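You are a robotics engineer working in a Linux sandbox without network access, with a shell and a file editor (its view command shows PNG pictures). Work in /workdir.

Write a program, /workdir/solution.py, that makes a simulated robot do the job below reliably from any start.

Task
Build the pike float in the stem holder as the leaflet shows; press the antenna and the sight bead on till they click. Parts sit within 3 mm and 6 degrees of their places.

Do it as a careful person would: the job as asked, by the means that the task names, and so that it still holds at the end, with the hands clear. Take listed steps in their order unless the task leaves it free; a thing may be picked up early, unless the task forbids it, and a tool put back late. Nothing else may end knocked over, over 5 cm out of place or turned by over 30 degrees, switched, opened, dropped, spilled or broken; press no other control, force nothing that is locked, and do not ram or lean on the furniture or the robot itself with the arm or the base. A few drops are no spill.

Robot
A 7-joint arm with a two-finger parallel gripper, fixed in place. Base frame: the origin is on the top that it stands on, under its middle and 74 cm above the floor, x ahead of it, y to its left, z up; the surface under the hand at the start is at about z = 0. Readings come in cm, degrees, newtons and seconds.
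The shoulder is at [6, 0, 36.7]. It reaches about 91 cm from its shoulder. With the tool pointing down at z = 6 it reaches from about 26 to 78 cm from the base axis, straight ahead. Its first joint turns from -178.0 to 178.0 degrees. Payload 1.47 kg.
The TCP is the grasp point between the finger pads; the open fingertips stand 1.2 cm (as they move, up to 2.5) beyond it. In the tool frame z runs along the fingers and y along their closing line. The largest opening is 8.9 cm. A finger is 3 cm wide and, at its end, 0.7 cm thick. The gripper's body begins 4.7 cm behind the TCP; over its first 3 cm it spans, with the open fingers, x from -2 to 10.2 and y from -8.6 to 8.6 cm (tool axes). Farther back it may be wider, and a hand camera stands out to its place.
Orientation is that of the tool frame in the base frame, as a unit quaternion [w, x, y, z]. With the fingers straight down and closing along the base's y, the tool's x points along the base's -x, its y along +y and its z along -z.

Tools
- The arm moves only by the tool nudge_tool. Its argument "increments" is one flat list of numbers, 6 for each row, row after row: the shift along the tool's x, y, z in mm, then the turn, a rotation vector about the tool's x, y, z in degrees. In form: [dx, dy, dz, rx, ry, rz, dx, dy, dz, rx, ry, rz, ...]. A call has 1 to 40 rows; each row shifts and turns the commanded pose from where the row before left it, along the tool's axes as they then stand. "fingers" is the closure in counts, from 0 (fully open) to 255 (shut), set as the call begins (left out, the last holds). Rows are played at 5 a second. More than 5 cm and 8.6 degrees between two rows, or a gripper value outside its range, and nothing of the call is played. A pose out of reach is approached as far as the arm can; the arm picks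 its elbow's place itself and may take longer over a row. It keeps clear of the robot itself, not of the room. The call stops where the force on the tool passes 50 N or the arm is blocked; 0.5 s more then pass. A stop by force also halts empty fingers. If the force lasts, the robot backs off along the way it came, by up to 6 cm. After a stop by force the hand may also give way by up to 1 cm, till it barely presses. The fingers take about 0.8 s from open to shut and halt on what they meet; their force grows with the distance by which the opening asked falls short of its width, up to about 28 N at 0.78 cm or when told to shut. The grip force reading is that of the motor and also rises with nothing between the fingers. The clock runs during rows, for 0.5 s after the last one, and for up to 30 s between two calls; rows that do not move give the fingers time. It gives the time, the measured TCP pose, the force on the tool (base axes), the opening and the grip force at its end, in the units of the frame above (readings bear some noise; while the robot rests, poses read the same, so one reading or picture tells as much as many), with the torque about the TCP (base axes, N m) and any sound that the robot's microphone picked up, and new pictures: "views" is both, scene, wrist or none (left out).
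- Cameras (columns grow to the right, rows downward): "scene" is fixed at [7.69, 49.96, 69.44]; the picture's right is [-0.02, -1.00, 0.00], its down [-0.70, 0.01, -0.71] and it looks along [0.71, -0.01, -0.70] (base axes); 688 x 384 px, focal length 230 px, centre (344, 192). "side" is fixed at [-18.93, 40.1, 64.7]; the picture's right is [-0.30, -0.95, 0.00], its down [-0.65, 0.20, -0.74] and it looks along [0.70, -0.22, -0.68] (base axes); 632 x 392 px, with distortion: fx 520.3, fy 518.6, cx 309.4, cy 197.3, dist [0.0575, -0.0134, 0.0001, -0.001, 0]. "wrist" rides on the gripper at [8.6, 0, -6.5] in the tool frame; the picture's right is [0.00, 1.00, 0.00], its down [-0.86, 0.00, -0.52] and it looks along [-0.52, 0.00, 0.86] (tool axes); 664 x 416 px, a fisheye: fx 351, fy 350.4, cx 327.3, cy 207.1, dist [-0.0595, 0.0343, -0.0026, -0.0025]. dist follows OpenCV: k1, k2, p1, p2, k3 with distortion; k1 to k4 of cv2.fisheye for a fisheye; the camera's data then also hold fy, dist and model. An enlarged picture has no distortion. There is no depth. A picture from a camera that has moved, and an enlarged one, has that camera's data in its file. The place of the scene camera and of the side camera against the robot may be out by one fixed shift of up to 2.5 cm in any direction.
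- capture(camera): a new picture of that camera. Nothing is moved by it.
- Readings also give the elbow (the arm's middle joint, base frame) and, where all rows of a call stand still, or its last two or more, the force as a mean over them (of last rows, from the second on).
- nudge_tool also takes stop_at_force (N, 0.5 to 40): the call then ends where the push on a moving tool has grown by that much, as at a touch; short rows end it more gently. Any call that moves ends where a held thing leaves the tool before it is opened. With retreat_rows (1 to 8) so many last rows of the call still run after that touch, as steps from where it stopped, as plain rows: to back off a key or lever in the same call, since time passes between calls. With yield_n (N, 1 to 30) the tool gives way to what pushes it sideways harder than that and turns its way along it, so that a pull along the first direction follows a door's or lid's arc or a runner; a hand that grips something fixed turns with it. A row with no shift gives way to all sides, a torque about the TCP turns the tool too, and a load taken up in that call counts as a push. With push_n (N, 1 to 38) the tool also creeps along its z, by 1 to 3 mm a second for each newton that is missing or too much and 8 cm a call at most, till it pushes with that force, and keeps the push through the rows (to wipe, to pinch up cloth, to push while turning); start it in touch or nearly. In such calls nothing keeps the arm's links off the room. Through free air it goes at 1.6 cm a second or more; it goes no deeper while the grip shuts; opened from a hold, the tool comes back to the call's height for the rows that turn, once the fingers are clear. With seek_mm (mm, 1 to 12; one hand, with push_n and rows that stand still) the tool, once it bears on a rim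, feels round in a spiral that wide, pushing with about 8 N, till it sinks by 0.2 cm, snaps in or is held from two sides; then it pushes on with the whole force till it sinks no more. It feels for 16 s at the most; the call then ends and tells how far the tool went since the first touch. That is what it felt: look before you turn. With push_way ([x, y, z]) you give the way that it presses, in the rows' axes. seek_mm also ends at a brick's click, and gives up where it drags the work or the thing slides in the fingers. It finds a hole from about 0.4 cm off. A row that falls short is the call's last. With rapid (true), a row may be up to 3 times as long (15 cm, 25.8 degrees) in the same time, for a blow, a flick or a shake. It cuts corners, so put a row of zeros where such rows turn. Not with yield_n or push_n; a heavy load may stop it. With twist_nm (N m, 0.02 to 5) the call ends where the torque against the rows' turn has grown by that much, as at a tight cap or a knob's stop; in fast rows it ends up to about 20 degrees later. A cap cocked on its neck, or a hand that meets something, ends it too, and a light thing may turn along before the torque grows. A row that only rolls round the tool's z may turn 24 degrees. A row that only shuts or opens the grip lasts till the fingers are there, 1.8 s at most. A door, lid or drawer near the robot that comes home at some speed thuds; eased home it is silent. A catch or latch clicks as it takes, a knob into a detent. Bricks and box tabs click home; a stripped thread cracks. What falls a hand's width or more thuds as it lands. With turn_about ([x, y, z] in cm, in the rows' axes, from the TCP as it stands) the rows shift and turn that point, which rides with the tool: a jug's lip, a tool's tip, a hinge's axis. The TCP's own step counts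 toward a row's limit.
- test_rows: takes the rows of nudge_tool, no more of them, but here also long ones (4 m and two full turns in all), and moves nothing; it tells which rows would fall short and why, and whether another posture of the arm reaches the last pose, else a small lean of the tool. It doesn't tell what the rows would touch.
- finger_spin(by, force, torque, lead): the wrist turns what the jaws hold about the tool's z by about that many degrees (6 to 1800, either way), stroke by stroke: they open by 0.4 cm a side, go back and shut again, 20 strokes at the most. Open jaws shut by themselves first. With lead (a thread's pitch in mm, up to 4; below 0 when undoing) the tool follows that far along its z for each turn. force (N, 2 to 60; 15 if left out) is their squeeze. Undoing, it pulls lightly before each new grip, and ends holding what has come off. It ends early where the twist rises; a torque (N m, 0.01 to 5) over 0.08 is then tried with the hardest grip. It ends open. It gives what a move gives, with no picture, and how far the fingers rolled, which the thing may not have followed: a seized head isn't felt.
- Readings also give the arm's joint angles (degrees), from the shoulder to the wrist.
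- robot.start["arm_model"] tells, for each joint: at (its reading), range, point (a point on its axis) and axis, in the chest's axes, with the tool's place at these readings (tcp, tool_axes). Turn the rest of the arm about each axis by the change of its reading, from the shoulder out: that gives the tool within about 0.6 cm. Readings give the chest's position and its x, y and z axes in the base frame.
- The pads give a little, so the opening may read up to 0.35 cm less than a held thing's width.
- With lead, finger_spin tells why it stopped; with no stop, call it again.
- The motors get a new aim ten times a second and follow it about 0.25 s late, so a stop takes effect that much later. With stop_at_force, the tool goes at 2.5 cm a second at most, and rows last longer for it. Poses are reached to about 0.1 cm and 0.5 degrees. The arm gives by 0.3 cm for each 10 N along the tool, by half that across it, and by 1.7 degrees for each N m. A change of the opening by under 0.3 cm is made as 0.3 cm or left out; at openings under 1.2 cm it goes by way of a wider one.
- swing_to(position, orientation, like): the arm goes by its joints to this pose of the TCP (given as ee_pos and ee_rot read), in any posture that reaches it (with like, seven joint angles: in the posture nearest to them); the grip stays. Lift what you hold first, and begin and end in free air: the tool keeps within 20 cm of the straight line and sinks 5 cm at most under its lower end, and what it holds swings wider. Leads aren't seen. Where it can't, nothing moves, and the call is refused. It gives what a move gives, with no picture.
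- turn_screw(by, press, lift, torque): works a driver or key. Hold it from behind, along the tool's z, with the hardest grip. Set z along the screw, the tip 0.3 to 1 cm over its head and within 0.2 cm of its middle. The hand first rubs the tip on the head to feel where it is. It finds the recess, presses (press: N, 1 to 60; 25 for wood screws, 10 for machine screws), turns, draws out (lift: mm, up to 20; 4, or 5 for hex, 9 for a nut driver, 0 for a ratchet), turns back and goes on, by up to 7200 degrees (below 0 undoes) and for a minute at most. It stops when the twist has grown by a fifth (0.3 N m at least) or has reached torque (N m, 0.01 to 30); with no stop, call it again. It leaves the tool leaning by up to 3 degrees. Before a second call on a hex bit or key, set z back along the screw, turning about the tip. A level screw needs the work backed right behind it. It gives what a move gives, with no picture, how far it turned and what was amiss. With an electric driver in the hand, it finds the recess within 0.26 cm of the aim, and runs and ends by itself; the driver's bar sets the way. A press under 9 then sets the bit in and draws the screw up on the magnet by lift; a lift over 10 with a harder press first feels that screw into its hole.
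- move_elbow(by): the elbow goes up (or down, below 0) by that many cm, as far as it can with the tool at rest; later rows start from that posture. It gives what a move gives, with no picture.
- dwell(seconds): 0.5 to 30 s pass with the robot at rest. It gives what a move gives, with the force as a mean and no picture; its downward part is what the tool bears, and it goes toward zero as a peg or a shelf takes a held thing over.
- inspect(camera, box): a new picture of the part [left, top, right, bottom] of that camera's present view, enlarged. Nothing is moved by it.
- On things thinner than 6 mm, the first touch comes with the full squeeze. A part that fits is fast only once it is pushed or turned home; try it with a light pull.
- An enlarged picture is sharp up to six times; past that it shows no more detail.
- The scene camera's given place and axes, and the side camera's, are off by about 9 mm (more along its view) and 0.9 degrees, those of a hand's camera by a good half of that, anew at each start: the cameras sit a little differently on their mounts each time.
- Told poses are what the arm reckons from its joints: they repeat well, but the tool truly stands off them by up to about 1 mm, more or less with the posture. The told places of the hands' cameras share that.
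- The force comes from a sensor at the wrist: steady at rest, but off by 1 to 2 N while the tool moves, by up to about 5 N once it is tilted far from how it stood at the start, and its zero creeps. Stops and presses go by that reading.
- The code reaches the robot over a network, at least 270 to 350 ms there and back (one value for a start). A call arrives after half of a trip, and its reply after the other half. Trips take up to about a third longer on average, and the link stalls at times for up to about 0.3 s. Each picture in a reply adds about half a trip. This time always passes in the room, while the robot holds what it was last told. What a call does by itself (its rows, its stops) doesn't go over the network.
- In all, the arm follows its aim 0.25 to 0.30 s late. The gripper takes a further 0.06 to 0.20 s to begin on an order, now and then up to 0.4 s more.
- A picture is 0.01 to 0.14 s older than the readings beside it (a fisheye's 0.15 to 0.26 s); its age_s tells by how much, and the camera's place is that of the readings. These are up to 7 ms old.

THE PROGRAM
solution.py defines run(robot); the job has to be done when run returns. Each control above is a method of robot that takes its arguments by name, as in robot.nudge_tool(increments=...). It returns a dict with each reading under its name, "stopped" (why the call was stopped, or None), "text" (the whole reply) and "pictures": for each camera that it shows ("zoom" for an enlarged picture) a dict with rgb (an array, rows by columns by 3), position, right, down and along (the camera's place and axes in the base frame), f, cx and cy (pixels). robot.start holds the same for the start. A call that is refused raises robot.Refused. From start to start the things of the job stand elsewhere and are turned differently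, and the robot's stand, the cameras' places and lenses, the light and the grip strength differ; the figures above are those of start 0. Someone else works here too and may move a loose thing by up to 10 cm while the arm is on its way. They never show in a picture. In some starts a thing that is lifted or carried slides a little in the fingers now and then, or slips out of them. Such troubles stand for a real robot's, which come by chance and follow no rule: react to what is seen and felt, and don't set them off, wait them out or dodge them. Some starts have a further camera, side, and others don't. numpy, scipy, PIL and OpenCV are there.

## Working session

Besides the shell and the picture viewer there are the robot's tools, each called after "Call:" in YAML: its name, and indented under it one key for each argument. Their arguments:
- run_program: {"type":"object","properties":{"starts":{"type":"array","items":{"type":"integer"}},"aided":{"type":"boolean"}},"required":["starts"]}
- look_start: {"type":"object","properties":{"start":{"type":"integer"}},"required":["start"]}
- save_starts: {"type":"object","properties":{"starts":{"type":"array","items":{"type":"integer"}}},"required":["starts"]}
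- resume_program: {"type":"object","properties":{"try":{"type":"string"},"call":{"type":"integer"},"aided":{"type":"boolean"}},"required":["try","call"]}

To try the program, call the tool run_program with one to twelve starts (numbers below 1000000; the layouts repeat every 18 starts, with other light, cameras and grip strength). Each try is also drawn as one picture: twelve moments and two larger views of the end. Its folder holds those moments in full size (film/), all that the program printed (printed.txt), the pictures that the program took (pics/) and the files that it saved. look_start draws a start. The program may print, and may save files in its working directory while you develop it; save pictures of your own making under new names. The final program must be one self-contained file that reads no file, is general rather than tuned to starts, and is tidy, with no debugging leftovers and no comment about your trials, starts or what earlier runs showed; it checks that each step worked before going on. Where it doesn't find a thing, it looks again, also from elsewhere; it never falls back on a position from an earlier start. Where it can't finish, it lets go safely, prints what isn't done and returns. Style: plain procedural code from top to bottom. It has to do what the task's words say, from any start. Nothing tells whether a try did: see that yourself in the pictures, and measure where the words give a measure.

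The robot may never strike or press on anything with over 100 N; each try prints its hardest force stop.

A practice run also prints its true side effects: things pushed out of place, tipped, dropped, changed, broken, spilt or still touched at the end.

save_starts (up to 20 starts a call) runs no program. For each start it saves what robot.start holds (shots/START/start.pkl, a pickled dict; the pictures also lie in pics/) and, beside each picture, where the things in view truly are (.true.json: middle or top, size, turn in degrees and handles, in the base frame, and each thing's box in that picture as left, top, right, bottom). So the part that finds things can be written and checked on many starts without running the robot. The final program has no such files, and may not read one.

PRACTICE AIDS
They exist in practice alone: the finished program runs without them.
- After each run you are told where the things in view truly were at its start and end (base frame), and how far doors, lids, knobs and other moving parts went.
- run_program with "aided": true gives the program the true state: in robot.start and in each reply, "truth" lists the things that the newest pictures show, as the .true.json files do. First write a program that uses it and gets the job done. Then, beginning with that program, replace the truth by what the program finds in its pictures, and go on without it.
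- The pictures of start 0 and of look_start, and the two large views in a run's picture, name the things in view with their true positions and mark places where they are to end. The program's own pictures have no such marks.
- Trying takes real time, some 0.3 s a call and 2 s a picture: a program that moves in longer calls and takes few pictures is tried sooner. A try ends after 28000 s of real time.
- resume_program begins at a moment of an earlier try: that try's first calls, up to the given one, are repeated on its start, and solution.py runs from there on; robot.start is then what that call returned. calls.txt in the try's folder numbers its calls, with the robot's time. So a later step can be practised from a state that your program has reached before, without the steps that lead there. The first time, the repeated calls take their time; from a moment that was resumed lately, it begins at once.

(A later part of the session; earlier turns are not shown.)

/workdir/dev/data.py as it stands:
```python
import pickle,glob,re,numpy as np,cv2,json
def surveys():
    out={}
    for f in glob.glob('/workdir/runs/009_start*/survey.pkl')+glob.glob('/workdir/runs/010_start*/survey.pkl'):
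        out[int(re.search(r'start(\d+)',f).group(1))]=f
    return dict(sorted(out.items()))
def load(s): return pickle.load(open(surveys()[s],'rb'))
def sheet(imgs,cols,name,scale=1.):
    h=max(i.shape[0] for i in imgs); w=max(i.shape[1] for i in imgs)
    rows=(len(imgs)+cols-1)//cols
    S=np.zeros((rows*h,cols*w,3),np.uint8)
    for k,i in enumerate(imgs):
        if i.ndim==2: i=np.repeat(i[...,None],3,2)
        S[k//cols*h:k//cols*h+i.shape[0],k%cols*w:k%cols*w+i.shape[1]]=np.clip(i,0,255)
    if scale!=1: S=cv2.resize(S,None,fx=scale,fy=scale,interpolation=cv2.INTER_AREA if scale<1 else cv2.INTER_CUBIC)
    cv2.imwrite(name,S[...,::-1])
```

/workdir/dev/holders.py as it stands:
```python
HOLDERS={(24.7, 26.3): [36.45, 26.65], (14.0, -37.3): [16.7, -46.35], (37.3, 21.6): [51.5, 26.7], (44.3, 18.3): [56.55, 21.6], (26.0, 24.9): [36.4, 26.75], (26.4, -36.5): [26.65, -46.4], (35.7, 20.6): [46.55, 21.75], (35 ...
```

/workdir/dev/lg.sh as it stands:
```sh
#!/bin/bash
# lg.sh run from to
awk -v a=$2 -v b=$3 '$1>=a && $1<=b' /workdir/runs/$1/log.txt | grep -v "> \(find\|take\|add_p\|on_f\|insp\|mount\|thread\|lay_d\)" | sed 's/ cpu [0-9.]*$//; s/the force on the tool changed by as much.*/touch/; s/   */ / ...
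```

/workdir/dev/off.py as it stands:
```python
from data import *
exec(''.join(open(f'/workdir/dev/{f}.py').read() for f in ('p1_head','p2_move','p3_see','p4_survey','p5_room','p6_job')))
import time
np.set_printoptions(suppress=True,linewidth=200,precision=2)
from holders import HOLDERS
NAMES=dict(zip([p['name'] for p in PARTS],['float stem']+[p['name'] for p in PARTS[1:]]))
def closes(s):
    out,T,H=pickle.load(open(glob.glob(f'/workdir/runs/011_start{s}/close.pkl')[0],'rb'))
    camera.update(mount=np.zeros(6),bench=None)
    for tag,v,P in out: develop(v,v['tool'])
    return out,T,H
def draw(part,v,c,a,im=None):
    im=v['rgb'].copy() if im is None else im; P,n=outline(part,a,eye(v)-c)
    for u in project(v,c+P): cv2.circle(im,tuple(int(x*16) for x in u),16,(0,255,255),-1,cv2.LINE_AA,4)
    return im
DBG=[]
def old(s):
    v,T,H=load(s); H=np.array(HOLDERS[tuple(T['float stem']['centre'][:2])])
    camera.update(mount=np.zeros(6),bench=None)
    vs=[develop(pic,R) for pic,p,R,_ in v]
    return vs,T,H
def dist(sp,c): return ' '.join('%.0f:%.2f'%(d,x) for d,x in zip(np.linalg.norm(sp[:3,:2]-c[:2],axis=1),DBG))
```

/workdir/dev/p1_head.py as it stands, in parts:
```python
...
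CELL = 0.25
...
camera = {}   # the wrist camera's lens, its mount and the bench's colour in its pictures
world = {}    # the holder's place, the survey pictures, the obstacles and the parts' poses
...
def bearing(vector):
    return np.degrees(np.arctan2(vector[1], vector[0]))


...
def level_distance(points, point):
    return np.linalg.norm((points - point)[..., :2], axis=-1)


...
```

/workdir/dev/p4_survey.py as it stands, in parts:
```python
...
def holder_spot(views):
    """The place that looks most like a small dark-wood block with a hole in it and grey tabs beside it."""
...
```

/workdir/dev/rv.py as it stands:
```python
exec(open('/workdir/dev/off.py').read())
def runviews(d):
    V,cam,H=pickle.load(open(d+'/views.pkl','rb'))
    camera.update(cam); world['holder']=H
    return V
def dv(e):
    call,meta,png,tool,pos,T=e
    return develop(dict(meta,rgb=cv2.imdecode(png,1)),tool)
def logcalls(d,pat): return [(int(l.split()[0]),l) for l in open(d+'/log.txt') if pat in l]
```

Call:
run_program:
  starts: [1,3,4,2,5,13]
  aided: true

```text
start 1: the program ran to its end; ended at 1057 s after 536 calls; force stops 0; side effects: none; picture: runs/019_start1/film.png
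truly, at the start (base frame, cm): float stem middle [14.0, -37.3, 8.6], turned -90.0 degrees; small steel ring middle [9.9, -62.4, 0.5], turned 29.0 degrees; large brass ring middle [27.2, -64.1, 0.5], turned -70.0 degrees; balsa belly middle [4.7, -28.6, 2.4], turned -129.0 degrees; black band middle [-0.7, -41.7, 0.5], turned 50.0 degrees; orange crown middle [23.6, -50.1, 1.5], turned -84.0 degrees; white collar middle [2.9, -29.8, 0.5], turned 77.0 degrees; lime antenna middle [30.0, -37.4, 3.8], turned -90.0 degrees; red sight bead middle [21.0, -61.4, 1.0], turned 62.0 degrees; sinker mould leaflet middle [48.1, -4.0, 13.3], turned -90.0 degrees; pike float leaflet middle [47.5, -51.6, 13.3], turned -88.0 degrees; thumb nut middle [20.7, -24.8, 0.8], turned -90.0 degrees; thumb nut middle [20.7, -18.5, 0.8], turned -90.0 degrees; peg board middle [22.3, -37.3, 1.7], turned -90.0 degrees; mould top middle [28.7, -4.0, 0.8], turned -90.0 degrees; steel spacer middle [13.2, -24.5, 0.5], turned -90.0 degrees
truly, at the end (base frame, cm): float stem middle [16.7, -46.5, 8.2], turned -84.0 degrees; small steel ring middle [16.7, -46.5, 3.7], turned 29.0 degrees; large brass ring middle [16.7, -46.5, 4.6], turned -75.0 degrees; balsa belly middle [16.7, -46.5, 7.5], turned -111.0 degrees; black band middle [16.7, -46.5, 10.3], turned 72.0 degrees; orange crown middle [16.7, -46.5, 12.3], turned -111.0 degrees; white collar middle [16.7, -46.5, 14.3], turned 102.0 degrees; lime antenna middle [16.7, -46.5, 17.7], turned -98.0 degrees; red sight bead middle [16.7, -46.5, 20.7], turned 66.0 degrees; peg board middle [22.3, -37.3, 1.7], turned -90.0 degrees; pike float leaflet middle [47.5, -51.6, 13.3], turned -88.0 degrees; steel spacer middle [13.2, -24.5, 0.5],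 turned -90.0 degrees; thumb nut middle [20.7, -24.8, 0.8], turned -90.0 degrees
211 find failed balsa belly
built 9 calls 536 clock 1056.1 cpu 108

start 3: the program ran to its end; ended at 1418 s after 672 calls; force stops 0; side effects: none; picture: runs/019_start3/film.png
truly, at the start (base frame, cm): float stem middle [44.3, 18.3, 8.6], turned -2.0 degrees; small steel ring middle [65.1, 16.4, 0.5], turned -115.0 degrees; large brass ring middle [73.2, 24.3, 0.5], turned -53.0 degrees; balsa belly middle [38.0, 16.8, 2.4], turned 108.0 degrees; black band middle [74.9, 31.3, 0.5], turned 112.0 degrees; orange crown middle [58.0, 8.6, 1.5], turned 153.0 degrees; white collar middle [62.8, 36.4, 0.5], turned -33.0 degrees; lime antenna middle [44.8, 34.3, 3.8], turned -2.0 degrees; red sight bead middle [56.9, 35.6, 1.0], turned -67.0 degrees; thumb nut middle [34.8, 25.7, 0.8], turned 0.0 degrees; thumb nut middle [28.5, 25.7, 0.8], turned 0.0 degrees; peg board middle [44.6, 26.5, 1.7], turned -2.0 degrees; sinker mould leaflet middle [14.0, 53.1, 13.3], turned 0.0 degrees; steel spacer middle [29.0, 18.2, 0.5], turned 0.0 degrees; mould top middle [14.0, 33.7, 0.8], turned 0.0 degrees; pike float leaflet middle [56.6, 52.9, 13.3], turned 0.0 degrees
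truly, at the end (base frame, cm): float stem middle [56.5, 21.7, 8.2], turned -11.0 degrees; small steel ring middle [56.5, 21.7, 3.7], turned -119.0 degrees; large brass ring middle [56.5, 21.7, 4.6], turned -68.0 degrees; balsa belly middle [56.5, 21.7, 7.5], turned -108.0 degrees; black band middle [56.5, 21.7, 10.3], turned 115.0 degrees; orange crown middle [56.5, 21.7, 12.3], turned -104.0 degrees; white collar middle [56.5, 21.7, 14.3], turned -3.0 degrees; lime antenna middle [56.5, 21.7, 17.7], turned 1.0 degrees; red sight bead middle [56.5, 21.7, 20.7], turned -74.0 degrees; peg board middle [44.6, 26.5, 1.7], turned -2.0 degrees; pike float leaflet middle [56.6, 52.9, 13.3], turned 0.0 degrees; thumb nut middle [34.8, 25.7, 0.8], turned 0.0 degrees; steel spacer middle [32.3, 9.5, 0.5], turned -29.0 degrees
242 find failed balsa belly
331 mount failed balsa belly
445 take failed orange crown
built 9 calls 672 clock 1417.2 cpu 158

start 4: the program ran to its end; ended at 1510 s after 711 calls; force stops 0; side effects: none; picture: runs/019_start4/film.png
truly, at the start (base frame, cm): float stem middle [26.0, 24.9, 8.6], turned -7.0 degrees; small steel ring middle [51.0, 20.4, 0.5], turned -125.0 degrees; large brass ring middle [41.2, 32.4, 0.5], turned -139.0 degrees; balsa belly middle [16.8, 45.0, 2.4], turned -148.0 degrees; black band middle [40.8, 15.1, 0.5], turned 72.0 degrees; orange crown middle [49.9, 28.7, 1.5], turned 103.0 degrees; white collar middle [17.0, 36.2, 0.5], turned 87.0 degrees; lime antenna middle [27.8, 40.8, 3.8], turned -7.0 degrees; red sight bead middle [56.2, 37.6, 1.0], turned -35.0 degrees; peg board middle [27.0, 33.1, 1.7], turned -7.0 degrees; thumb nut middle [14.8, 30.7, 0.8], turned 0.0 degrees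; steel spacer middle [14.5, 23.2, 0.5], turned 0.0 degrees; pike float leaflet middle [36.5, 58.1, 13.3], turned 0.0 degrees; thumb nut middle [8.5, 30.7, 0.8], turned 0.0 degrees; steel spacer middle [9.0, 23.2, 0.5], turned 0.0 degrees
truly, at the end (base frame, cm): float stem middle [36.5, 26.7, 8.2], turned -12.0 degrees; small steel ring middle [36.5, 26.7, 3.7], turned -153.0 degrees; large brass ring middle [36.5, 26.7, 4.6], turned -162.0 degrees; balsa belly middle [36.5, 26.7, 7.5], turned -179.0 degrees; black band middle [36.6, 26.7, 10.3], turned 96.0 degrees; orange crown middle [36.6, 26.7, 12.3], turned 117.0 degrees; white collar middle [36.6, 26.7, 14.3], turned 61.0 degrees; lime antenna middle [36.5, 26.7, 17.7], turned 15.0 degrees; red sight bead middle [36.5, 26.7, 20.7], turned -32.0 degrees; peg board middle [27.0, 33.1, 1.7], turned -7.0 degrees; pike float leaflet middle [36.5, 58.1, 13.3], turned 0.0 degrees; steel spacer middle [14.5, 23.2, 0.5], turned 0.0 degrees; thumb nut middle [14.8, 30.7, 0.8], turned 0.0 degrees
243 mount failed balsa belly
417 on_float failed white collar
511 take failed white collar
575 find failed white collar
built 9 calls 711 clock 1508.3 cpu 165

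start 2: the program ran to its end; ended at 1644 s after 826 calls; force stops 0; side effects: none; picture: runs/019_start2/film.png
truly, at the start (base frame, cm): float stem middle [37.3, 21.6, 8.6], turned -8.0 degrees; small steel ring middle [57.2, 34.7, 0.5], turned 171.0 degrees; large brass ring middle [63.9, 36.8, 0.5], turned 157.0 degrees; balsa belly middle [40.7, 31.9, 3.4], turned 26.0 degrees; black band middle [57.9, 16.8, 0.5], turned 111.0 degrees; orange crown middle [44.3, 9.4, 1.5], turned 20.0 degrees; white collar middle [48.3, 42.5, 0.5], turned -158.0 degrees; lime antenna middle [39.5, 37.4, 3.8], turned -8.0 degrees; red sight bead middle [75.3, 22.3, 1.0], turned 166.0 degrees; thumb nut middle [29.8, 30.7, 0.8], turned 0.0 degrees; peg board middle [38.4, 29.7, 1.7], turned -8.0 degrees; thumb nut middle [23.5, 30.7, 0.8], turned 0.0 degrees; steel spacer middle [29.5, 23.2, 0.5], turned 0.0 degrees; steel spacer middle [24.0, 23.2, 0.5], turned 0.0 degrees; pike float leaflet middle [54.2, 57.8, 13.3], turned 1.0 degrees; mould top middle [9.0, 38.7, 0.8], turned 0.0 degrees
truly, at the end (base frame, cm): float stem middle [51.5, 26.7, 8.2], turned -10.0 degrees; small steel ring middle [51.5, 26.6, 3.7], turned 126.0 degrees; large brass ring middle [51.5, 26.7, 4.6], turned 167.0 degrees; balsa belly middle [51.5, 26.7, 7.5], turned 18.0 degrees; black band middle [51.5, 26.7, 10.3], turned 122.0 degrees; orange crown middle [51.5, 26.7, 12.3], turned -27.0 degrees; white collar middle [51.5, 26.7, 14.3], turned 31.0 degrees; lime antenna middle [51.5, 26.7, 17.7], turned 37.0 degrees; red sight bead middle [51.5, 26.7, 20.7], turned 170.0 degrees; peg board middle [38.4, 29.7, 1.7], turned -8.0 degrees; steel spacer middle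 [29.5, 23.2, 0.5], turned 0.0 degrees; thumb nut middle [29.8, 30.7, 0.8], turned 0.0 degrees; steel spacer middle [24.0, 23.2, 0.5], turned 0.0 degrees; thumb nut middle [23.5, 30.7, 0.8], turned 0.0 degrees; pike float leaflet middle [54.2, 57.8, 13.3], turned 1.0 degrees
286 take failed orange crown
361 mount failed white collar
448 mount failed lime antenna
489 mount failed lime antenna
583 mount failed red sight bead
726 mount failed red sight bead
738 find failed red sight bead
744 on_float failed red sight bead
built 9 calls 826 clock 1643.2 cpu 143

start 5: the program ran to its end; ended at 1522 s after 855 calls; force stops 0; side effects: none; picture: runs/019_start5/film.png
truly, at the start (base frame, cm): float stem middle [26.4, -36.5, 8.6], turned -77.0 degrees; small steel ring middle [29.8, -72.5, 0.5], turned -105.0 degrees; large brass ring middle [18.1, -35.9, 0.5], turned -117.0 degrees; balsa belly middle [16.8, -47.8, 2.4], turned -53.0 degrees; black band middle [38.1, -63.8, 0.5], turned 150.0 degrees; orange crown middle [40.6, -45.3, 1.5], turned -97.0 degrees; white collar middle [18.2, -20.1, 0.5], turned -85.0 degrees; lime antenna middle [42.0, -32.9, 3.8], turned -77.0 degrees; red sight bead middle [23.9, -55.4, 1.0], turned -37.0 degrees; sinker mould leaflet middle [58.1, -4.0, 13.3], turned -90.0 degrees; mould top middle [38.7, -4.0, 0.8], turned -90.0 degrees; thumb nut middle [30.7, -18.5, 0.8], turned -90.0 degrees; thumb nut middle [30.7, -24.8, 0.8], turned -90.0 degrees; steel spacer middle [23.2, -19.0, 0.5], turned -90.0 degrees; steel spacer middle [23.2, -24.5, 0.5], turned -90.0 degrees; peg board middle [34.5, -34.6, 1.7], turned -77.0 degrees
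truly, at the end (base frame, cm): float stem middle [26.4, -36.5, 8.6], turned -77.0 degrees; small steel ring middle [29.8, -72.5, 0.5], turned -105.0 degrees; large brass ring middle [18.1, -35.9, 0.5], turned -117.0 degrees; balsa belly middle [16.8, -47.8, 2.4], turned -53.0 degrees; black band middle [38.1, -63.8, 0.5], turned 150.0 degrees; orange crown middle [40.6, -45.3, 1.5], turned -97.0 degrees; white collar middle [18.2, -20.1, 0.5], turned -85.0 degrees; lime antenna middle [42.0, -32.9, 3.8], turned -77.0 degrees; red sight bead middle [23.9, -55.4, 1.0], turned -37.0 degrees; blue core pin middle [26.0, 14.7, 1.5], turned -90.0 degrees; pin board middle [30.7, 14.7, 1.0], turned -90.0 degrees; yellow core pin middle [26.0, 19.1, 1.5], turned -90.0 degrees; red core pin middle [26.0, 10.3, 1.4], turned -90.0 degrees; mould top middle [38.7, -4.0, 0.8], turned -90.0 degrees; sinker mould leaflet middle [58.1, -4.0, 13.3], turned -90.0 degrees; thumb nut middle [30.7, -18.5, 0.8], turned -90.0 degrees
117 find failed stem
187 find failed stem
197 on_float failed stem
277 find failed stem
287 on_float failed stem
347 find failed stem
357 on_float failed stem
431 find failed stem
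441 on_float failed stem
509 find failed stem
519 on_float failed stem
604 find failed stem
613 on_float failed stem
689 find failed stem
699 on_float failed stem
779 find failed stem
789 on_float failed stem
845 find failed stem
855 on_float failed stem
Not put on: stem, small steel ring, large brass ring, balsa belly, black band, orange crown, white collar, lime antenna, red sight bead
built 0 calls 855 clock 1520.8 cpu 329

start 13: the program ran to its end; ended at 1072 s after 503 calls; force stops 0; side effects: none; picture: runs/019_start13/film.png
truly, at the start (base frame, cm): float stem middle [10.4, -33.2, 8.6], turned -95.0 degrees; small steel ring middle [28.4, -69.6, 0.5], turned 17.0 degrees; large brass ring middle [14.2, -55.1, 0.5], turned -98.0 degrees; balsa belly middle [19.5, -67.5, 2.4], turned -148.0 degrees; black band middle [10.5, -69.6, 0.5], turned -105.0 degrees; orange crown middle [7.7, -51.8, 1.5], turned -174.0 degrees; white collar middle [14.5, -61.4, 0.5], turned -149.0 degrees; lime antenna middle [26.3, -34.6, 3.8], turned -95.0 degrees; red sight bead middle [26.4, -24.8, 1.0], turned 150.0 degrees; peg board middle [18.6, -33.9, 1.7], turned -95.0 degrees; steel spacer middle [13.2, -24.5, 0.5], turned -90.0 degrees; thumb nut middle [20.7, -24.8, 0.8], turned -90.0 degrees; steel spacer middle [13.2, -19.0, 0.5], turned -90.0 degrees
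truly, at the end (base frame, cm): float stem middle [16.7, -46.5, 8.2], turned -92.0 degrees; small steel ring middle [16.8, -46.5, 3.7], turned -25.0 degrees; large brass ring middle [16.7, -46.5, 4.6], turned -74.0 degrees; balsa belly middle [16.7, -46.5, 7.5], turned -147.0 degrees; black band middle [16.7, -46.5, 10.3], turned -92.0 degrees; orange crown middle [16.7, -46.5, 12.3], turned -121.0 degrees; white collar middle [16.7, -46.5, 14.3], turned -152.0 degrees; lime antenna middle [16.7, -46.5, 17.7], turned -63.0 degrees; red sight bead middle [16.7, -46.5, 20.7], turned 103.0 degrees; peg board middle [18.6, -33.9, 1.7], turned -95.0 degrees; steel spacer middle [13.2, -24.5, 0.5], turned -90.0 degrees; thumb nut middle [20.7, -24.8, 0.8], turned -90.0 degrees; steel spacer middle [13.2, -19.0, 0.5], turned -90.0 degrees; thumb nut middle [20.7, -18.5, 0.8], turned -90.0 degrees
155 take failed large brass ring
built 9 calls 503 clock 1070.4 cpu 102
```

```bash
cd /workdir/dev; ./lg.sh 019_start5 0 117 230 | grep -v " - \|HOLE\|match shape" | head -50
```

```text
 5 10.8 < holder_spot (view, view) [[37.91 8.08 3. ]] 
 5 10.8 > study_holder [37.91 8.08 3. ]
 37 54.7 < holder_spot (view, view, view, view, view, view) [[23.78 9.52 3. ]] 
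 69 99.2 < holder_spot (view, view, view, view, view, view) [[22.85 9.37 3. ]] 
 84 124.8 < calibrate (view, view, view, view, view, view) [21.85 10.22 3. ] 
 84 124.8 mount [-0.72 0.39 -1.49 0.82 0.47 -0.2 ]
 84 124.8 < match stem ([ 21.98 -14.44 0.25], [-0.19 0.98 0.01], 0.36) TRUE [26.4, -36.5, 8.6] tilt 0
 84 124.8 < match small steel ring ([38.55 2.94 1.45], [0. 0. 1.], 0.52) TRUE [29.8, -72.5, 0.5] tilt 0
 84 124.8 < match large brass ring ([ 31.12 -18.39 2.13], [-0.7 0.7 0.12], 0.70) TRUE [18.1, -35.9, 0.5] tilt 0
 84 124.8 < match balsa belly ([18.48 -4.95 1.46], [ 0.94 -0.34 0.07], 0.22) TRUE [16.8, -47.8, 2.4] tilt 0
 84 124.8 < match black band ([ 18.37 -20.93 0.77], [0. 0. 1.], 0.14) TRUE [38.1, -63.8, 0.5] tilt 0
 84 124.8 < match white collar ([ 18.04 -20.86 1.25], [-1. 0.05 -0.07], 0.91) TRUE [18.2, -20.1, 0.5] tilt 0
 84 124.8 < map_bench (view, view, view, view, view, view) None 
 84 124.8 spots stem ([ 23.22 -15.66], [28.22 8.59], [32.97 8.84], [13.47 21.09]) ([ 21.98 -14.44 0.25], [-0.19 0.98 0.01]) TRUE [26.4, -36.5, 8.6] tilt 0
 84 124.8 spots small steel ring ([37.47 3.59], [ 37.22 -13.41], [41.22 13.34], [ 18.22 -20.91], [ 41.47 -13.16], [41.97 3.59]) ([38.55 2.94 1.45], [0. 0. 1.]) TRUE [29.8, -72.5, 0.5] tilt 0
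 84 124.8 spots large brass ring ([ 30.72 -19.41], [ 30.72 -26.16], [22.72 19.59]) ([ 31.12 -18.39 2.13], [-0.7 0.7 0.12]) TRUE [18.1, -35.9, 0.5] tilt 0
 84 124.8 spots balsa belly ([16.97 -4.41], [ 16.47 -14.41], [ 15.97 -23.41], [22.97 19.34], [ 15.97 -27.16], [ 16.97 -10.16]) ([18.48 -4.95 1.46], [ 0.94 -0.34 0.07]) TRUE [16.8, -47.8, 2.4] tilt 0
 84 124.8 spots black band ([ 16.97 -21.16], [30.22 4.09], [ 38.72 -12.41], [ 22.22 -19.91], [38.47 2.59], [22.22 4.09]) ([ 18.37 -20.93 0.77], [0. 0. 1.]) TRUE [38.1, -63.8, 0.5] tilt 0
 84 124.8 spots orange crown () None TRUE [40.6, -45.3, 1.5] tilt 0
 84 124.8 spots white collar ([ 17.97 -21.16]) ([ 18.04 -20.86 1.25], [-1. 0.05 -0.07]) TRUE [18.2, -20.1, 0.5] tilt 0
 84 124.8 spots lime antenna () None TRUE [42.0, -32.9, 3.8] tilt 0
 84 124.8 spots red sight bead () None TRUE [23.9, -55.4, 1.0] tilt 0
 84 124.8 < study_holder True 
 84 124.8 < find_holder True 
 93 162.1 < match stem ([ 23.14 -14.64 1.43], [-0.1 -0.99 -0.06], 0.17) TRUE [26.4, -36.5, 8.6] tilt 0
 102 177.2 < match stem ([29.64 7.19 1.38], [-0.17 0.98 -0.03], 0.10) TRUE [26.4, -36.5, 8.6] tilt 0
 108 184.0 < match stem ([31.65 7.56 1.44], [ 0.01 1. -0.1 ], 0.09) TRUE [26.4, -36.5, 8.6] tilt 0
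 117 197.7 < match stem ([12.54 19.71 1.6 ], [-0.02 1. -0.02], 0.14) TRUE [26.4, -36.5, 8.6] tilt 0
 117 197.7 < find None TRUE [26.4, -36.5, 8.6] tilt 0
 117 197.7 > survey_again stem 1
```

```bash
cd /workdir/dev; head -12 ../runs/019_start5/log.txt | cut -c1-160; python3 - <<'EOF'
exec(open('/workdir/dev/rv.py').read())
V=runviews('/workdir/runs/019_start5')
ims=[cv2.imdecode(e[2],1) for e in V[:2]]
import PIL.Image as I
ims+= [np.array(I.open(f).convert('RGB')) for f in sorted(glob.glob('/workdir/shots/5/pics/*scene.png')+glob.glob('/workdir/shots/5/pics/*wrist.png'))]
sheet(ims,2,'/workdir/dev/a.png')
for s in range(18):
    st=pickle.load(open('/workdir/shots/%d/start.pkl'%s,'rb')); v,T,H=load(s); H=np.array(HOLDERS[tuple(T['float stem']['centre'][:2])])
    p=np.array(st['ee_pos']); print(s,p,'az hand %.0f'%bearing(p-[6,0,0]),'az holder %.0f'%bearing(H[:2]-[6,0]),'dist %.0f'%np.linalg.norm(p[:2]-H[:2]),list(st['pictures']), np.array(st['pictures']['scene']['position']), np.array(st['pictures']['scene']['along']))
EOF
```

```text
   0    0.0 > find_holder 
   1    1.5   - nudge [36.36, -9.9, 39.99] F [0.1, -0.3, 0.4] op 8.88  
   2    4.0   - swing [36.38, -9.91, 39.96] F [0.3, -0.4, 0.3] op 8.88  
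   4   10.8   - swing [36.38, -9.93, 40.03] F [0.2, -0.4, 0.2] op 8.88  
   5   10.8   < holder_spot (view, view) [[37.91  8.08  3.  ]]  cpu 0.2
   5   10.8   > study_holder  [37.91  8.08  3.  ]
   6   17.9     - swing [35.59, 10.52, 31.01] F [0.3, -0.2, -0.1] op 8.88  
   7   19.3     - nudge [27.06, 7.56, 30.98] F [0.0, -0.1, -0.1] op 8.88  
  10   21.8     - nudge [35.62, 10.58, 30.94] F [-0.2, -0.4, 0.3] op 8.88  
  11   24.6     - swing [47.72, 12.78, 30.95] F [0.2, -0.5, 0.4] op 8.88  
  14   28.5     - swing [48.71, 8.6, 30.98] F [0.0, -0.5, 0.3] op 8.88  
  17   32.4     - swing [37.06, 4.82, 30.95] F [0.4, -0.3, 0.1] op 8.88  
0 [39.33 15.34 26.83] az hand 25 az holder 41 dist 12 ['scene', 'wrist', 'side'] [ 7.69 49.96 69.44] [ 0.71 -0.01 -0.7 ]
1 [ 40.73 -25.06  30.63] az hand -36 az holder -77 dist 32 ['scene', 'wrist', 'side'] [ -2.6  -48.42 100.08] [ 0.16  0.03 -0.99]
2 [35.36 34.9  33.45] az hand 50 az holder 30 dist 18 ['scene', 'wrist', 'side'] [59.68  4.79 93.14] [-0.09  0.19 -0.98]
3 [33.   34.41 31.01] az hand 52 az holder 23 dist 27 ['scene', 'wrist', 'side'] [60.42 -5.   88.68] [-0.05  0.33 -0.94]
4 [35.6  28.34 26.96] az hand 44 az holder 41 dist 2 ['scene', 'wrist', 'side'] [ 44.72  55.73 124.04] [-0.11 -0.27 -0.96]
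5 [ 44.53 -12.56  30.74] az hand -18 az holder -66 dist 38 ['scene', 'wrist', 'side'] [  8.1  -39.27  99.29] [ 0.13 -0.03 -0.99]
6 [ 43.14 -16.74  33.22] az hand -24 az holder 28 dist 39 ['scene', 'wrist', 'side'] [ 47.15 -10.61  95.46] [ 0.11  0.32 -0.94]
7 [32.84 39.53 25.56] az hand 56 az holder 33 dist 19 ['scene', 'wrist', 'side'] [59.62  7.05 96.69] [-0.12  0.12 -0.99]
8 [18.52 40.78 28.88] az hand 73 az holder 41 dist 23 ['scene', 'wrist', 'side'] [28.79 -2.28 92.51] [ 0.12  0.3  -0.95]
9 [27.49 31.7  26.82] az hand 56 az holder 28 dist 29 ['scene', 'wrist', 'side'] [59.93 -1.75 93.46] [-0.05  0.25 -0.97]
10 [46.21 -3.26 29.72] az hand -5 az holder 37 dist 30 ['scene', 'wrist', 'side'] [67.5  -2.05 91.41] [-0.37  0.26 -0.89]
11 [41.33  1.1  34.34] az hand 2 az holder 37 dist 26 ['scene', 'wrist', 'side'] [25.49 -1.48 95.21] [ 0.08  0.29 -0.95]
12 [ 26.65 -26.11  30.55] az hand -52 az holder -17 dist 28 ['scene', 'wrist', 'side'] [ 26.13 -26.51  91.73] [ 0.38  0.05 -0.93]
13 [ -0.26 -46.51  31.47] az hand -98 az holder -77 dist 17 ['scene', 'wrist', 'side'] [  0.91 -72.21  90.27] [ 0.11  0.25 -0.96]
14 [45.48 -8.69 31.39] az hand -12 az holder 33 dist 35 ['scene', 'wrist', 'side'] [ 67.18 -12.92  92.95] [-0.19  0.35 -0.92]
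15 [45.83 -6.6  30.43] az hand -9 az holder 41 dist 34 ['scene', 'wrist', 'side'] [63.43  2.98 89.39] [-0.21  0.24 -0.95]
16 [45.56 -8.29 33.31] az hand -12 az holder 26 dist 31 ['scene', 'wrist', 'side'] [37.23  1.64 90.99] [ 0.22  0.31 -0.93]
17 [37.3  10.53 35.33] az hand 19 az holder 37 dist 17 ['scene', 'wrist', 'side'] [60.57  6.52 97.06] [-0.29  0.14 -0.95]
```

View /workdir/dev/a.png

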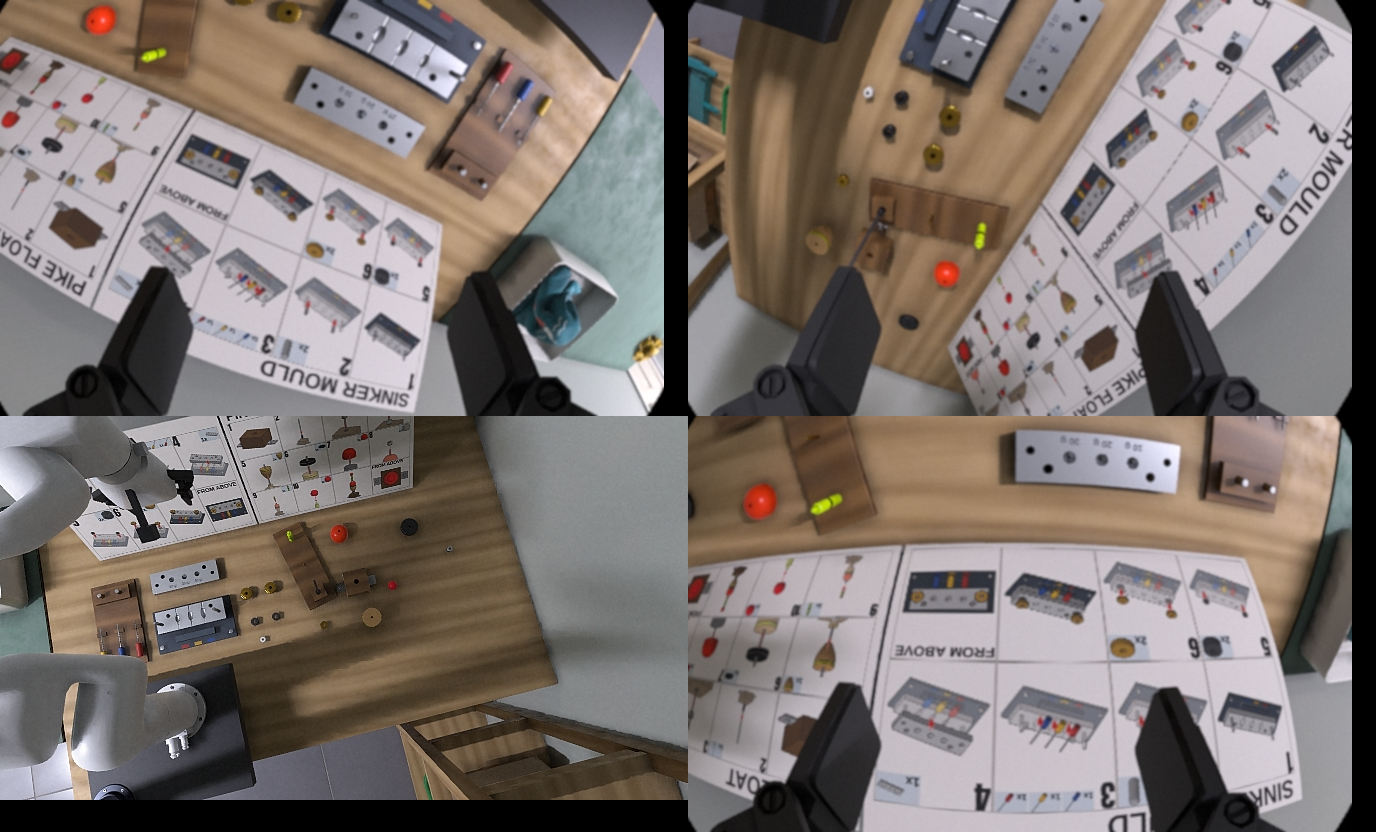

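```bash
cd /workdir/dev; cat > t22.py <<'EOF'
exec(open('/workdir/dev/rv.py').read())
_p=peaks
def peaks(score,grid,least):
    r=_p(score,grid,0.005); DBG[:]=[(x[:2].round(0),round(float(score[tuple(np.round((x-grid[0,0])[:2]/CELL).astype(int))]),3)) for x in r[:3]]; return r
for d in sorted(glob.glob('/workdir/runs/01[239]_start*')):
    V=runviews(d); H=world['holder']; camera['mount']=np.zeros(6)
    wide=[e for e in V if e[1].get('model')=='fisheye']
    holder_spot([dv(e) for e in wide[:2]]); a=list(DBG)
    holder_spot([dv(e) for e in wide[2:10]]); b=list(DBG)
    print(d[-11:],H[:2],'HIGH',*a,'TOUR',*b)
    if 'start5' in d: holder_spot([dv(e) for e in wide[10:18]]); print(DBG)
EOF
python3 t22.py | sed 's/array//g'; grep -h "  mount \[" ../runs/01[239]_start*/log.txt | cut -c1-80
```

```text
012_start10 [41.47 26.77] HIGH (([41., 27.]), 0.493) TOUR (([41., 27.]), 0.598)
/013_start1 [ 16.76 -46.37] HIGH (([ 16., -47.]), 0.209) (([ 14., -37.]), 0.091) (([14.,  8.]), 0.084) TOUR (([ 17., -46.]), 0.489)
013_start12 [ 51.73 -13.96] HIGH (([ 52., -14.]), 0.3) (([41., -5.]), 0.143) TOUR (([ 52., -14.]), 0.551)
013_start14 [46.43 26.71] HIGH (([46., 26.]), 0.266) (([32., 22.]), 0.143) TOUR (([46., 27.]), 0.598)
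/013_start3 [56.53 21.6 ] HIGH (([56., 22.]), 0.196) (([44., 19.]), 0.092) (([ 2., 34.]), 0.09) TOUR (([57., 21.]), 0.592)
/013_start4 [36.47 26.74] HIGH (([37., 26.]), 0.599) TOUR (([37., 27.]), 0.602)
/013_start9 [56.46 26.79] HIGH (([56., 27.]), 0.179) (([44., 23.]), 0.096) (([-7., 39.]), 0.065) TOUR (([56., 27.]), 0.53)
/019_start1 [ 16.76 -46.37] HIGH (([ 16., -47.]), 0.209) (([ 14., -37.]), 0.091) (([14.,  8.]), 0.084) TOUR (([ 17., -46.]), 0.497)
019_start13 [ 16.74 -46.49] HIGH (([ 17., -46.]), 0.251) (([27.,  9.]), 0.105) TOUR (([ 17., -46.]), 0.291)
/019_start2 [51.51 26.76] HIGH (([52., 26.]), 0.237) (([37., 21.]), 0.102) (([-2., 38.]), 0.085) TOUR (([52., 27.]), 0.594)
/019_start3 [56.53 21.6 ] HIGH (([56., 22.]), 0.192) (([44., 19.]), 0.093) (([ 2., 34.]), 0.09) TOUR (([57., 22.]), 0.589)
/019_start4 [36.47 26.74] HIGH (([37., 26.]), 0.6) TOUR (([37., 27.]), 0.601)
/019_start5 [21.85 10.22] HIGH (([38.,  8.]), 0.062) (([ 26., -35.]), 0.052) (([ 26., -45.]), 0.051) TOUR (([24., 10.]), 0.064) (([39., 12.]), 0.056) (([24., 14.]), 0.053)
[(([23.,  9.]), 0.072), (([ 39., -30.]), 0.061), (([23., 14.]), 0.058)]
  37   60.7       mount [-0.22 -0.14 -0.07  0.53  0.46  0.01]
  37   58.0       mount [ 0.15  0.28  0.17 -0.42 -0.01  0.14]
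  37   59.4       mount [-0.57 -0.25  0.82  0.1   0.06 -0.45]
  37   59.2       mount [ 0.02  0.17 -0.17 -0.35 -0.13  0.05]
  37   62.6       mount [ 0.52 -0.06 -0.37  0.18  0.17  0.08]
  37   63.9       mount [ 0.09  0.49 -0.1   0.26  0.01 -0.3 ]
  37   62.9       mount [ 0.58 -0.3   0.38  0.39 -0.03 -0.06]
  37   58.0       mount [ 0.07  0.27  0.13 -0.45  0.13  0.14]
  37   59.8       mount [-0.69  0.07 -0.09  0.04 -0.33 -0.5 ]
  37   63.1       mount [-0.12  0.27  0.34 -0.09 -0.06 -0.17]
  37   62.8       mount [ 0.56 -0.06 -0.37  0.18  0.11  0.08]
  37   65.5       mount [ 0.08  0.48 -0.1   0.25  0.04 -0.32]
  84  124.8       mount [-0.72  0.39 -1.49  0.82  0.47 -0.2 ]
```

```bash
cd /workdir/dev; cat > t23.py <<'EOF'
exec(open('/workdir/dev/off.py').read())
_p=peaks
def peaks(score,grid,least):
    s2=score.copy(); r=_p(score,grid,0.005)[:1]; a=score.max(); s2[level_distance(grid,r[0])<5]=0; DBG[:]=[round(float(a),2),round(float(s2.max()),2)]; return r
for s in list(range(18))+[19,21,22,27,30,32]:
    if s<18: vs,T,H=old(s)
    else:
        out,T,H=closes(s); vs=[v for tag,v,P in out if tag=='survey']
    r=holder_spot(vs); print(s,len(vs),DBG,'%.1f'%np.linalg.norm(r[0][:2]-H[:2]),end=' | ')
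EOF
python3 t23.py; echo; ./lg.sh 019_start1 196 226 200 | grep -v " - "| head -20
```

```text
0 9 [0.71, 0.11] 0.1 | 1 9 [0.54, 0.09] 0.1 | 2 9 [0.75, 0.07] 0.1 | 3 9 [0.7, 0.08] 0.1 | 4 9 [0.67, 0.07] 0.1 | 5 9 [0.55, 0.06] 0.1 | 6 9 [0.69, 0.07] 0.2 | 7 9 [0.73, 0.09] 0.1 | 8 9 [0.76, 0.1] 0.1 | 9 9 [0.67, 0.07] 0.2 | 10 9 [0.7, 0.06] 0.2 | 11 9 [0.58, 0.04] 0.1 | 12 9 [0.72, 0.06] 0.1 | 13 9 [0.39, 0.06] 0.2 | 14 9 [0.74, 0.07] 0.1 | 15 9 [0.6, 0.08] 0.2 | 16 9 [0.77, 0.08] 0.1 | 17 9 [0.47, 0.05] 0.4 | 19 8 [0.53, 0.16] 0.1 | 21 8 [0.47, 0.05] 0.2 | 22 8 [0.6, 0.11] 0.1 | 27 8 [0.62, 0.07] 0.2 | 30 8 [0.54, 0.09] 0.4 | 32 8 [0.6, 0.08] 0.4 | 
 199 415.0 < match balsa belly ([ 15.32 -36.49 2.04], [-0.96 0. 0.28], 0.07) TRUE [4.7, -28.6, 2.4] tilt 0
 205 424.4 < match balsa belly ([ 12.27 -69.21 2.93], [0.9 0.34 0.28], 0.00) TRUE [4.7, -28.6, 2.4] tilt 0
 211 431.5 < match balsa belly ([ 6.65 -70.83 2.92], [-0.97 -0.01 0.26], 0.00) TRUE [4.7, -28.6, 2.4] tilt 0
 211 431.5 < find None TRUE [4.7, -28.6, 2.4] tilt 0
 211 431.5 > survey_again balsa belly 1
```

```bash
cd /workdir/dev; grep -h "inhand err" ../runs/019_start*/log.txt | wc -l; for s in 1 2 3 4 13; do echo == $s; grep -A1 "< inspect_held" ../runs/019_start$s/log.txt | grep inhand | sed 's/   */ /g' | cut -c1-80; done; grep "STOP" ../runs/019_start*/log.txt | grep -v "changed by" | sed 's/   */ /g' | cut -c9-200
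```

```text
100
== 1
 80 155.4 inhand err [ 0. 0.04 -0.03] tilt 0 est 0
 121 252.7 inhand err [ 0.08 -0.02 -0.02] tilt 0 est 0
 161 343.6 inhand err [ 0.1 0.01 -0.02] tilt 1 est 0
 256 531.4 inhand err [0.02 0.13 0.02] tilt 1 est 0
 300 620.7 inhand err [0.02 0.03 0.05] tilt 0 est 0
 339 705.2 inhand err [ 0.13 0.04 -0.05] tilt 0 est 0
 389 800.4 inhand err [-0.02 0.09 0.12] tilt 0 est 0
 435 883.0 inhand err [0.07 0.01 0.09] tilt 0 est 0
 498 996.5 inhand err [0.01 0.08 0.05] tilt 0 est 0
== 2
 83 161.0 inhand err [-0.01 -0. -0.07] tilt 0 est 0
 129 257.0 inhand err [-0.01 0.03 0.06] tilt 0 est 0
 168 350.8 inhand err [ 0.02 0.09 -0.02] tilt 0 est 0
 210 441.2 inhand err [ 0.01 0.03 -0.01] tilt 1 est 0
 247 526.5 inhand err [ 0.02 0.02 -0.02] tilt 0 est 0
 324 692.5 inhand err [-0.09 -0.02 0.02] tilt 0 est 0
 406 874.2 inhand err [ 0.07 0.09 -0.08] tilt 180 est 0
 521 1120.1 inhand err [ 0.04 0.13 -0.15] tilt 1 est 1
 629 1332.2 inhand err [0.05 0.01 0.29] tilt 142 est 0
 781 1566.7 inhand err [ 0.03 0.02 -0.09] tilt 0 est 0
== 3
 89 169.4 inhand err [-0.03 -0.02 -0.05] tilt 0 est 0
 126 259.8 inhand err [0.01 0.01 0.02] tilt 0 est 0
 187 408.2 inhand err [-0.01 0.02 0.03] tilt 0 est 0
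 368 803.4 inhand err [ 0.05 -0.04 -0.1 ] tilt 1 est 0
 411 900.7 inhand err [-0.07 0.02 -0.07] tilt 0 est 0
 484 1068.3 inhand err [-0.06 -0.02 0.03] tilt 0 est 0
 525 1158.8 inhand err [ 0.05 0.04 -0.1 ] tilt 0 est 0
 564 1234.2 inhand err [0. 0.05 0.01] tilt 0 est 0
 626 1342.1 inhand err [-0.01 -0.06 -0.01] tilt 0 est 0
== 4
 68 148.8 inhand err [ 0.03 0.08 -0.03] tilt 0 est 0
 107 237.9 inhand err [ 0.04 0.03 -0.01] tilt 0 est 0
 146 324.2 inhand err [ 0.16 0.04 -0.09] tilt 0 est 0
 273 612.4 inhand err [ 0.11 0.02 -0.02] tilt 0 est 0
 315 699.3 inhand err [ 0.09 0.02 -0.08] tilt 0 est 0
 353 788.3 inhand err [ 0.12 0. -0.04] tilt 0 est 0
 402 896.0 inhand err [-0.04 0.06 -0.03] tilt 0 est 0
 607 1315.6 inhand err [0. 0.03 0.02] tilt 0 est 0
 672 1443.5 inhand err [ 0.05 0.03 -0.05] tilt 0 est 0
== 13
 66 139.0 inhand err [-0.07 -0. 0.01] tilt 0 est 0
 118 239.2 inhand err [-0.03 0.05 0.06] tilt 0 est 0
 198 430.3 inhand err [-0.06 -0.01 -0.03] tilt 0 est 0
 239 523.9 inhand err [-0.02 0.07 -0.01] tilt 0 est 0
 279 614.6 inhand err [-0.13 0.02 0.06] tilt 0 est 0
 322 712.2 inhand err [-0.12 0.03 0.06] tilt 0 est 1
 364 807.5 inhand err [-0.06 -0.04 0.04] tilt 0 est 0
 401 886.3 inhand err [0.01 0. 0.02] tilt 0 est 0
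 465 999.3 inhand err [-0.14 -0.05 0.05] tilt 0 est 0
019_start2/log.txt: 282 598.5 - nudge [44.27, 9.41, 6.08] F [-0.2, 0.0, 0.0] op 1.4 STOP stopped in row 8: the held thing left the tool; the commanded pose is now the measured one 
019_start2/log.txt: 359 772.1 - nudge [48.34, 42.58, 29.09] F [-0.2, 0.6, 0.0] op 0.0 STOP stopped in row 6: the held thing left the tool; the commanded pose is now the measured one ['heard: t
019_start2/log.txt: 447 950.5 - swing [48.81, 25.91, 28.94] F [2.4, -3.0, 0.1] op 0.0 STOP the held thing left the tool; the commanded pose is now the measured one ['heard: thud']
019_start2/log.txt: 582 1242.7 - swing [57.75, 22.8, 30.96] F [-0.3, 1.3, 0.0] op 0.0 STOP the held thing left the tool; the commanded pose is now the measured one ['heard: thud']
019_start2/log.txt: 728 1467.4 - swing [56.54, 12.77, 28.93] F [0.4, -0.5, -0.3] op 0.0 STOP the held thing left the tool; the commanded pose is now the measured one ['heard: thud']
```

```bash
cd /workdir/dev; ./lg.sh 019_start2 436 530 200 | grep -v "spots\|capture" | awk '!/ - (nudge|swing)/ || /STOP/ || /heard/' | cut -c1-210
```

```text
 444 942.4 < match lime antenna ([39.4 37.45 3.87], [-0. -0. 1.], 0.56) TRUE [39.4, 37.4, 3.8] tilt 1
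 445 945.6 < take ([ 0.01 -0. 2.03], [-0. -0. -1.]) TRUE [39.5, 37.4, 7.8] tilt 0
 445 945.6 inhand err [-0.04 0.04 0.07] tilt 0 est 0
 445 945.6 < plan_mount lime antenna R(yaw -150 pitch 0.1) TRUE [39.5, 37.4, 7.8] tilt 0
 447 950.5 - swing [48.81, 25.91, 28.94] F [2.4, -3.0, 0.1] op 0.0 STOP the held thing left the tool; the commanded pose is now the measured one ['heard: thud']
 448 952.6 < mount False TRUE [47.1, 31.3, 0.6] tilt 90
 451 958.0 > survey_again lime antenna 1
 467 985.2 < match lime antenna ([47.06 31.33 1.17], [-0.26 0.96 -0.09], 0.88) TRUE [47.1, 31.3, 0.6] tilt 90
 467 985.2 < match red sight bead ([75.4 22.34 0.81], [-0. -0. 1.], 0.85) TRUE [75.3, 22.3, 1.0] tilt 0
 467 985.2 < map_bench (view, view, view, view, view, view) None 
 467 985.2 < survey_again None TRUE [47.1, 31.3, 0.6] tilt 90
 473 1001.6 < match lime antenna ([47.08 31.37 0.58], [-0.26 0.97 0. ], 0.83) TRUE [47.1, 31.3, 0.6] tilt 90
 473 1001.6 < find ([47.08 31.37 0.58], [-0.26 0.97 0. ]) TRUE [47.1, 31.3, 0.6] tilt 90
 473 1001.6 < plan_grasp lime antenna (10.84, [46.9 32.04 2.96], R(yaw -75 pitch 12.0), 2.60, ([-0.18 0. 2.47], [ 0.98 -0. -0.21]), False) TRUE [47.1, 31.3, 0.6] tilt 90
 477 1017.0 < match lime antenna ([47.06 31.32 0.58], [-0.26 0.97 0. ], 0.90) TRUE [47.1, 31.3, 0.6] tilt 90
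 486 1030.3 < match lime antenna ([47.06 31.31 0.58], [-0.26 0.97 0. ], 0.80) TRUE [47.1, 31.3, 0.6] tilt 90
 487 1033.5 < take ([-0.1 -0. 2.49], [ 0.98 -0. -0.21]) TRUE [47.1, 31.3, 4.6] tilt 90
 487 1033.5 inhand err [-0.08 0.02 0. ] tilt 90 est 90
 487 1033.5 < plan_mount lime antenna R(yaw -90 pitch -77.9) TRUE [47.1, 31.3, 4.6] tilt 90
 489 1036.3 REFUSED swing_to it found no way there; nothing moved
 489 1036.3 < mount False TRUE [47.1, 31.2, 26.6] tilt 90
 493 1056.5 - nudge [55.62, 5.81, 4.18] F [0.7, -0.7, 1.0] op 1.2 STOP stopped in row 14: touch
 497 1064.9 < lay_down None TRUE [59.7, 5.9, 0.6] tilt 90
 504 1074.8 < match lime antenna ([59.69 5.98 0.55], [ 1. 0.04 -0.01], 0.94) TRUE [59.7, 5.9, 0.6] tilt 90
 504 1074.8 < find ([59.69 5.98 0.55], [ 1. 0.04 -0.01]) TRUE [59.7, 5.9, 0.6] tilt 90
 504 1074.8 < plan_grasp lime antenna (5.31, [60.53 6.01 3.1 ], R(yaw -178 pitch 24.0), 2.60, ([0.27 0. 2.66], [ 0.92 -0. -0.4 ]), False) TRUE [59.7, 5.9, 0.6] tilt 90
 508 1090.3 < match lime antenna ([59.57 5.94 0.55], [ 1. 0.04 -0.01], 0.93) TRUE [59.7, 5.9, 0.6] tilt 90
 513 1099.2 < match lime antenna ([59.57 6. 0.55], [ 1. 0.04 -0.01], 0.69) TRUE [59.7, 5.9, 0.6] tilt 90
 514 1102.3 < take ([ 0.3 -0. 2.62], [ 0.92 -0. -0.4 ]) TRUE [59.6, 5.9, 4.6] tilt 90
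 514 1102.3 inhand err [ 0.08 0.03 -0.1 ] tilt 90 est 91
 514 1102.3 < plan_mount lime antenna R(yaw -105 pitch -66.3) TRUE [59.6, 5.9, 4.6] tilt 90
 520 1120.1 < match shape ([51.47 26.79 15.42], [-0. -0. 1.], 0.99) 
 521 1120.1 < match lime antenna ([45.8 21.09 15.84], [-0. 0. 1.], 0.73) TRUE [45.9, 21.0, 15.9] tilt 1
 521 1120.1 < match lime antenna ([45.81 21.15 15.8 ], [-0. -0.02 1. ], 0.77) TRUE [45.9, 21.0, 15.9] tilt 1
 521 1120.1 < inspect_held ([ 0.22 -0.12 2.54], [ 0.91 0. -0.42]) TRUE [45.9, 21.0, 15.9] tilt 1
 521 1120.1 inhand err [ 0.04 0.13 -0.15] tilt 1 est 1
 530 1137.4 < thread True TRUE [51.6, 26.7, 18.0] tilt 1
```

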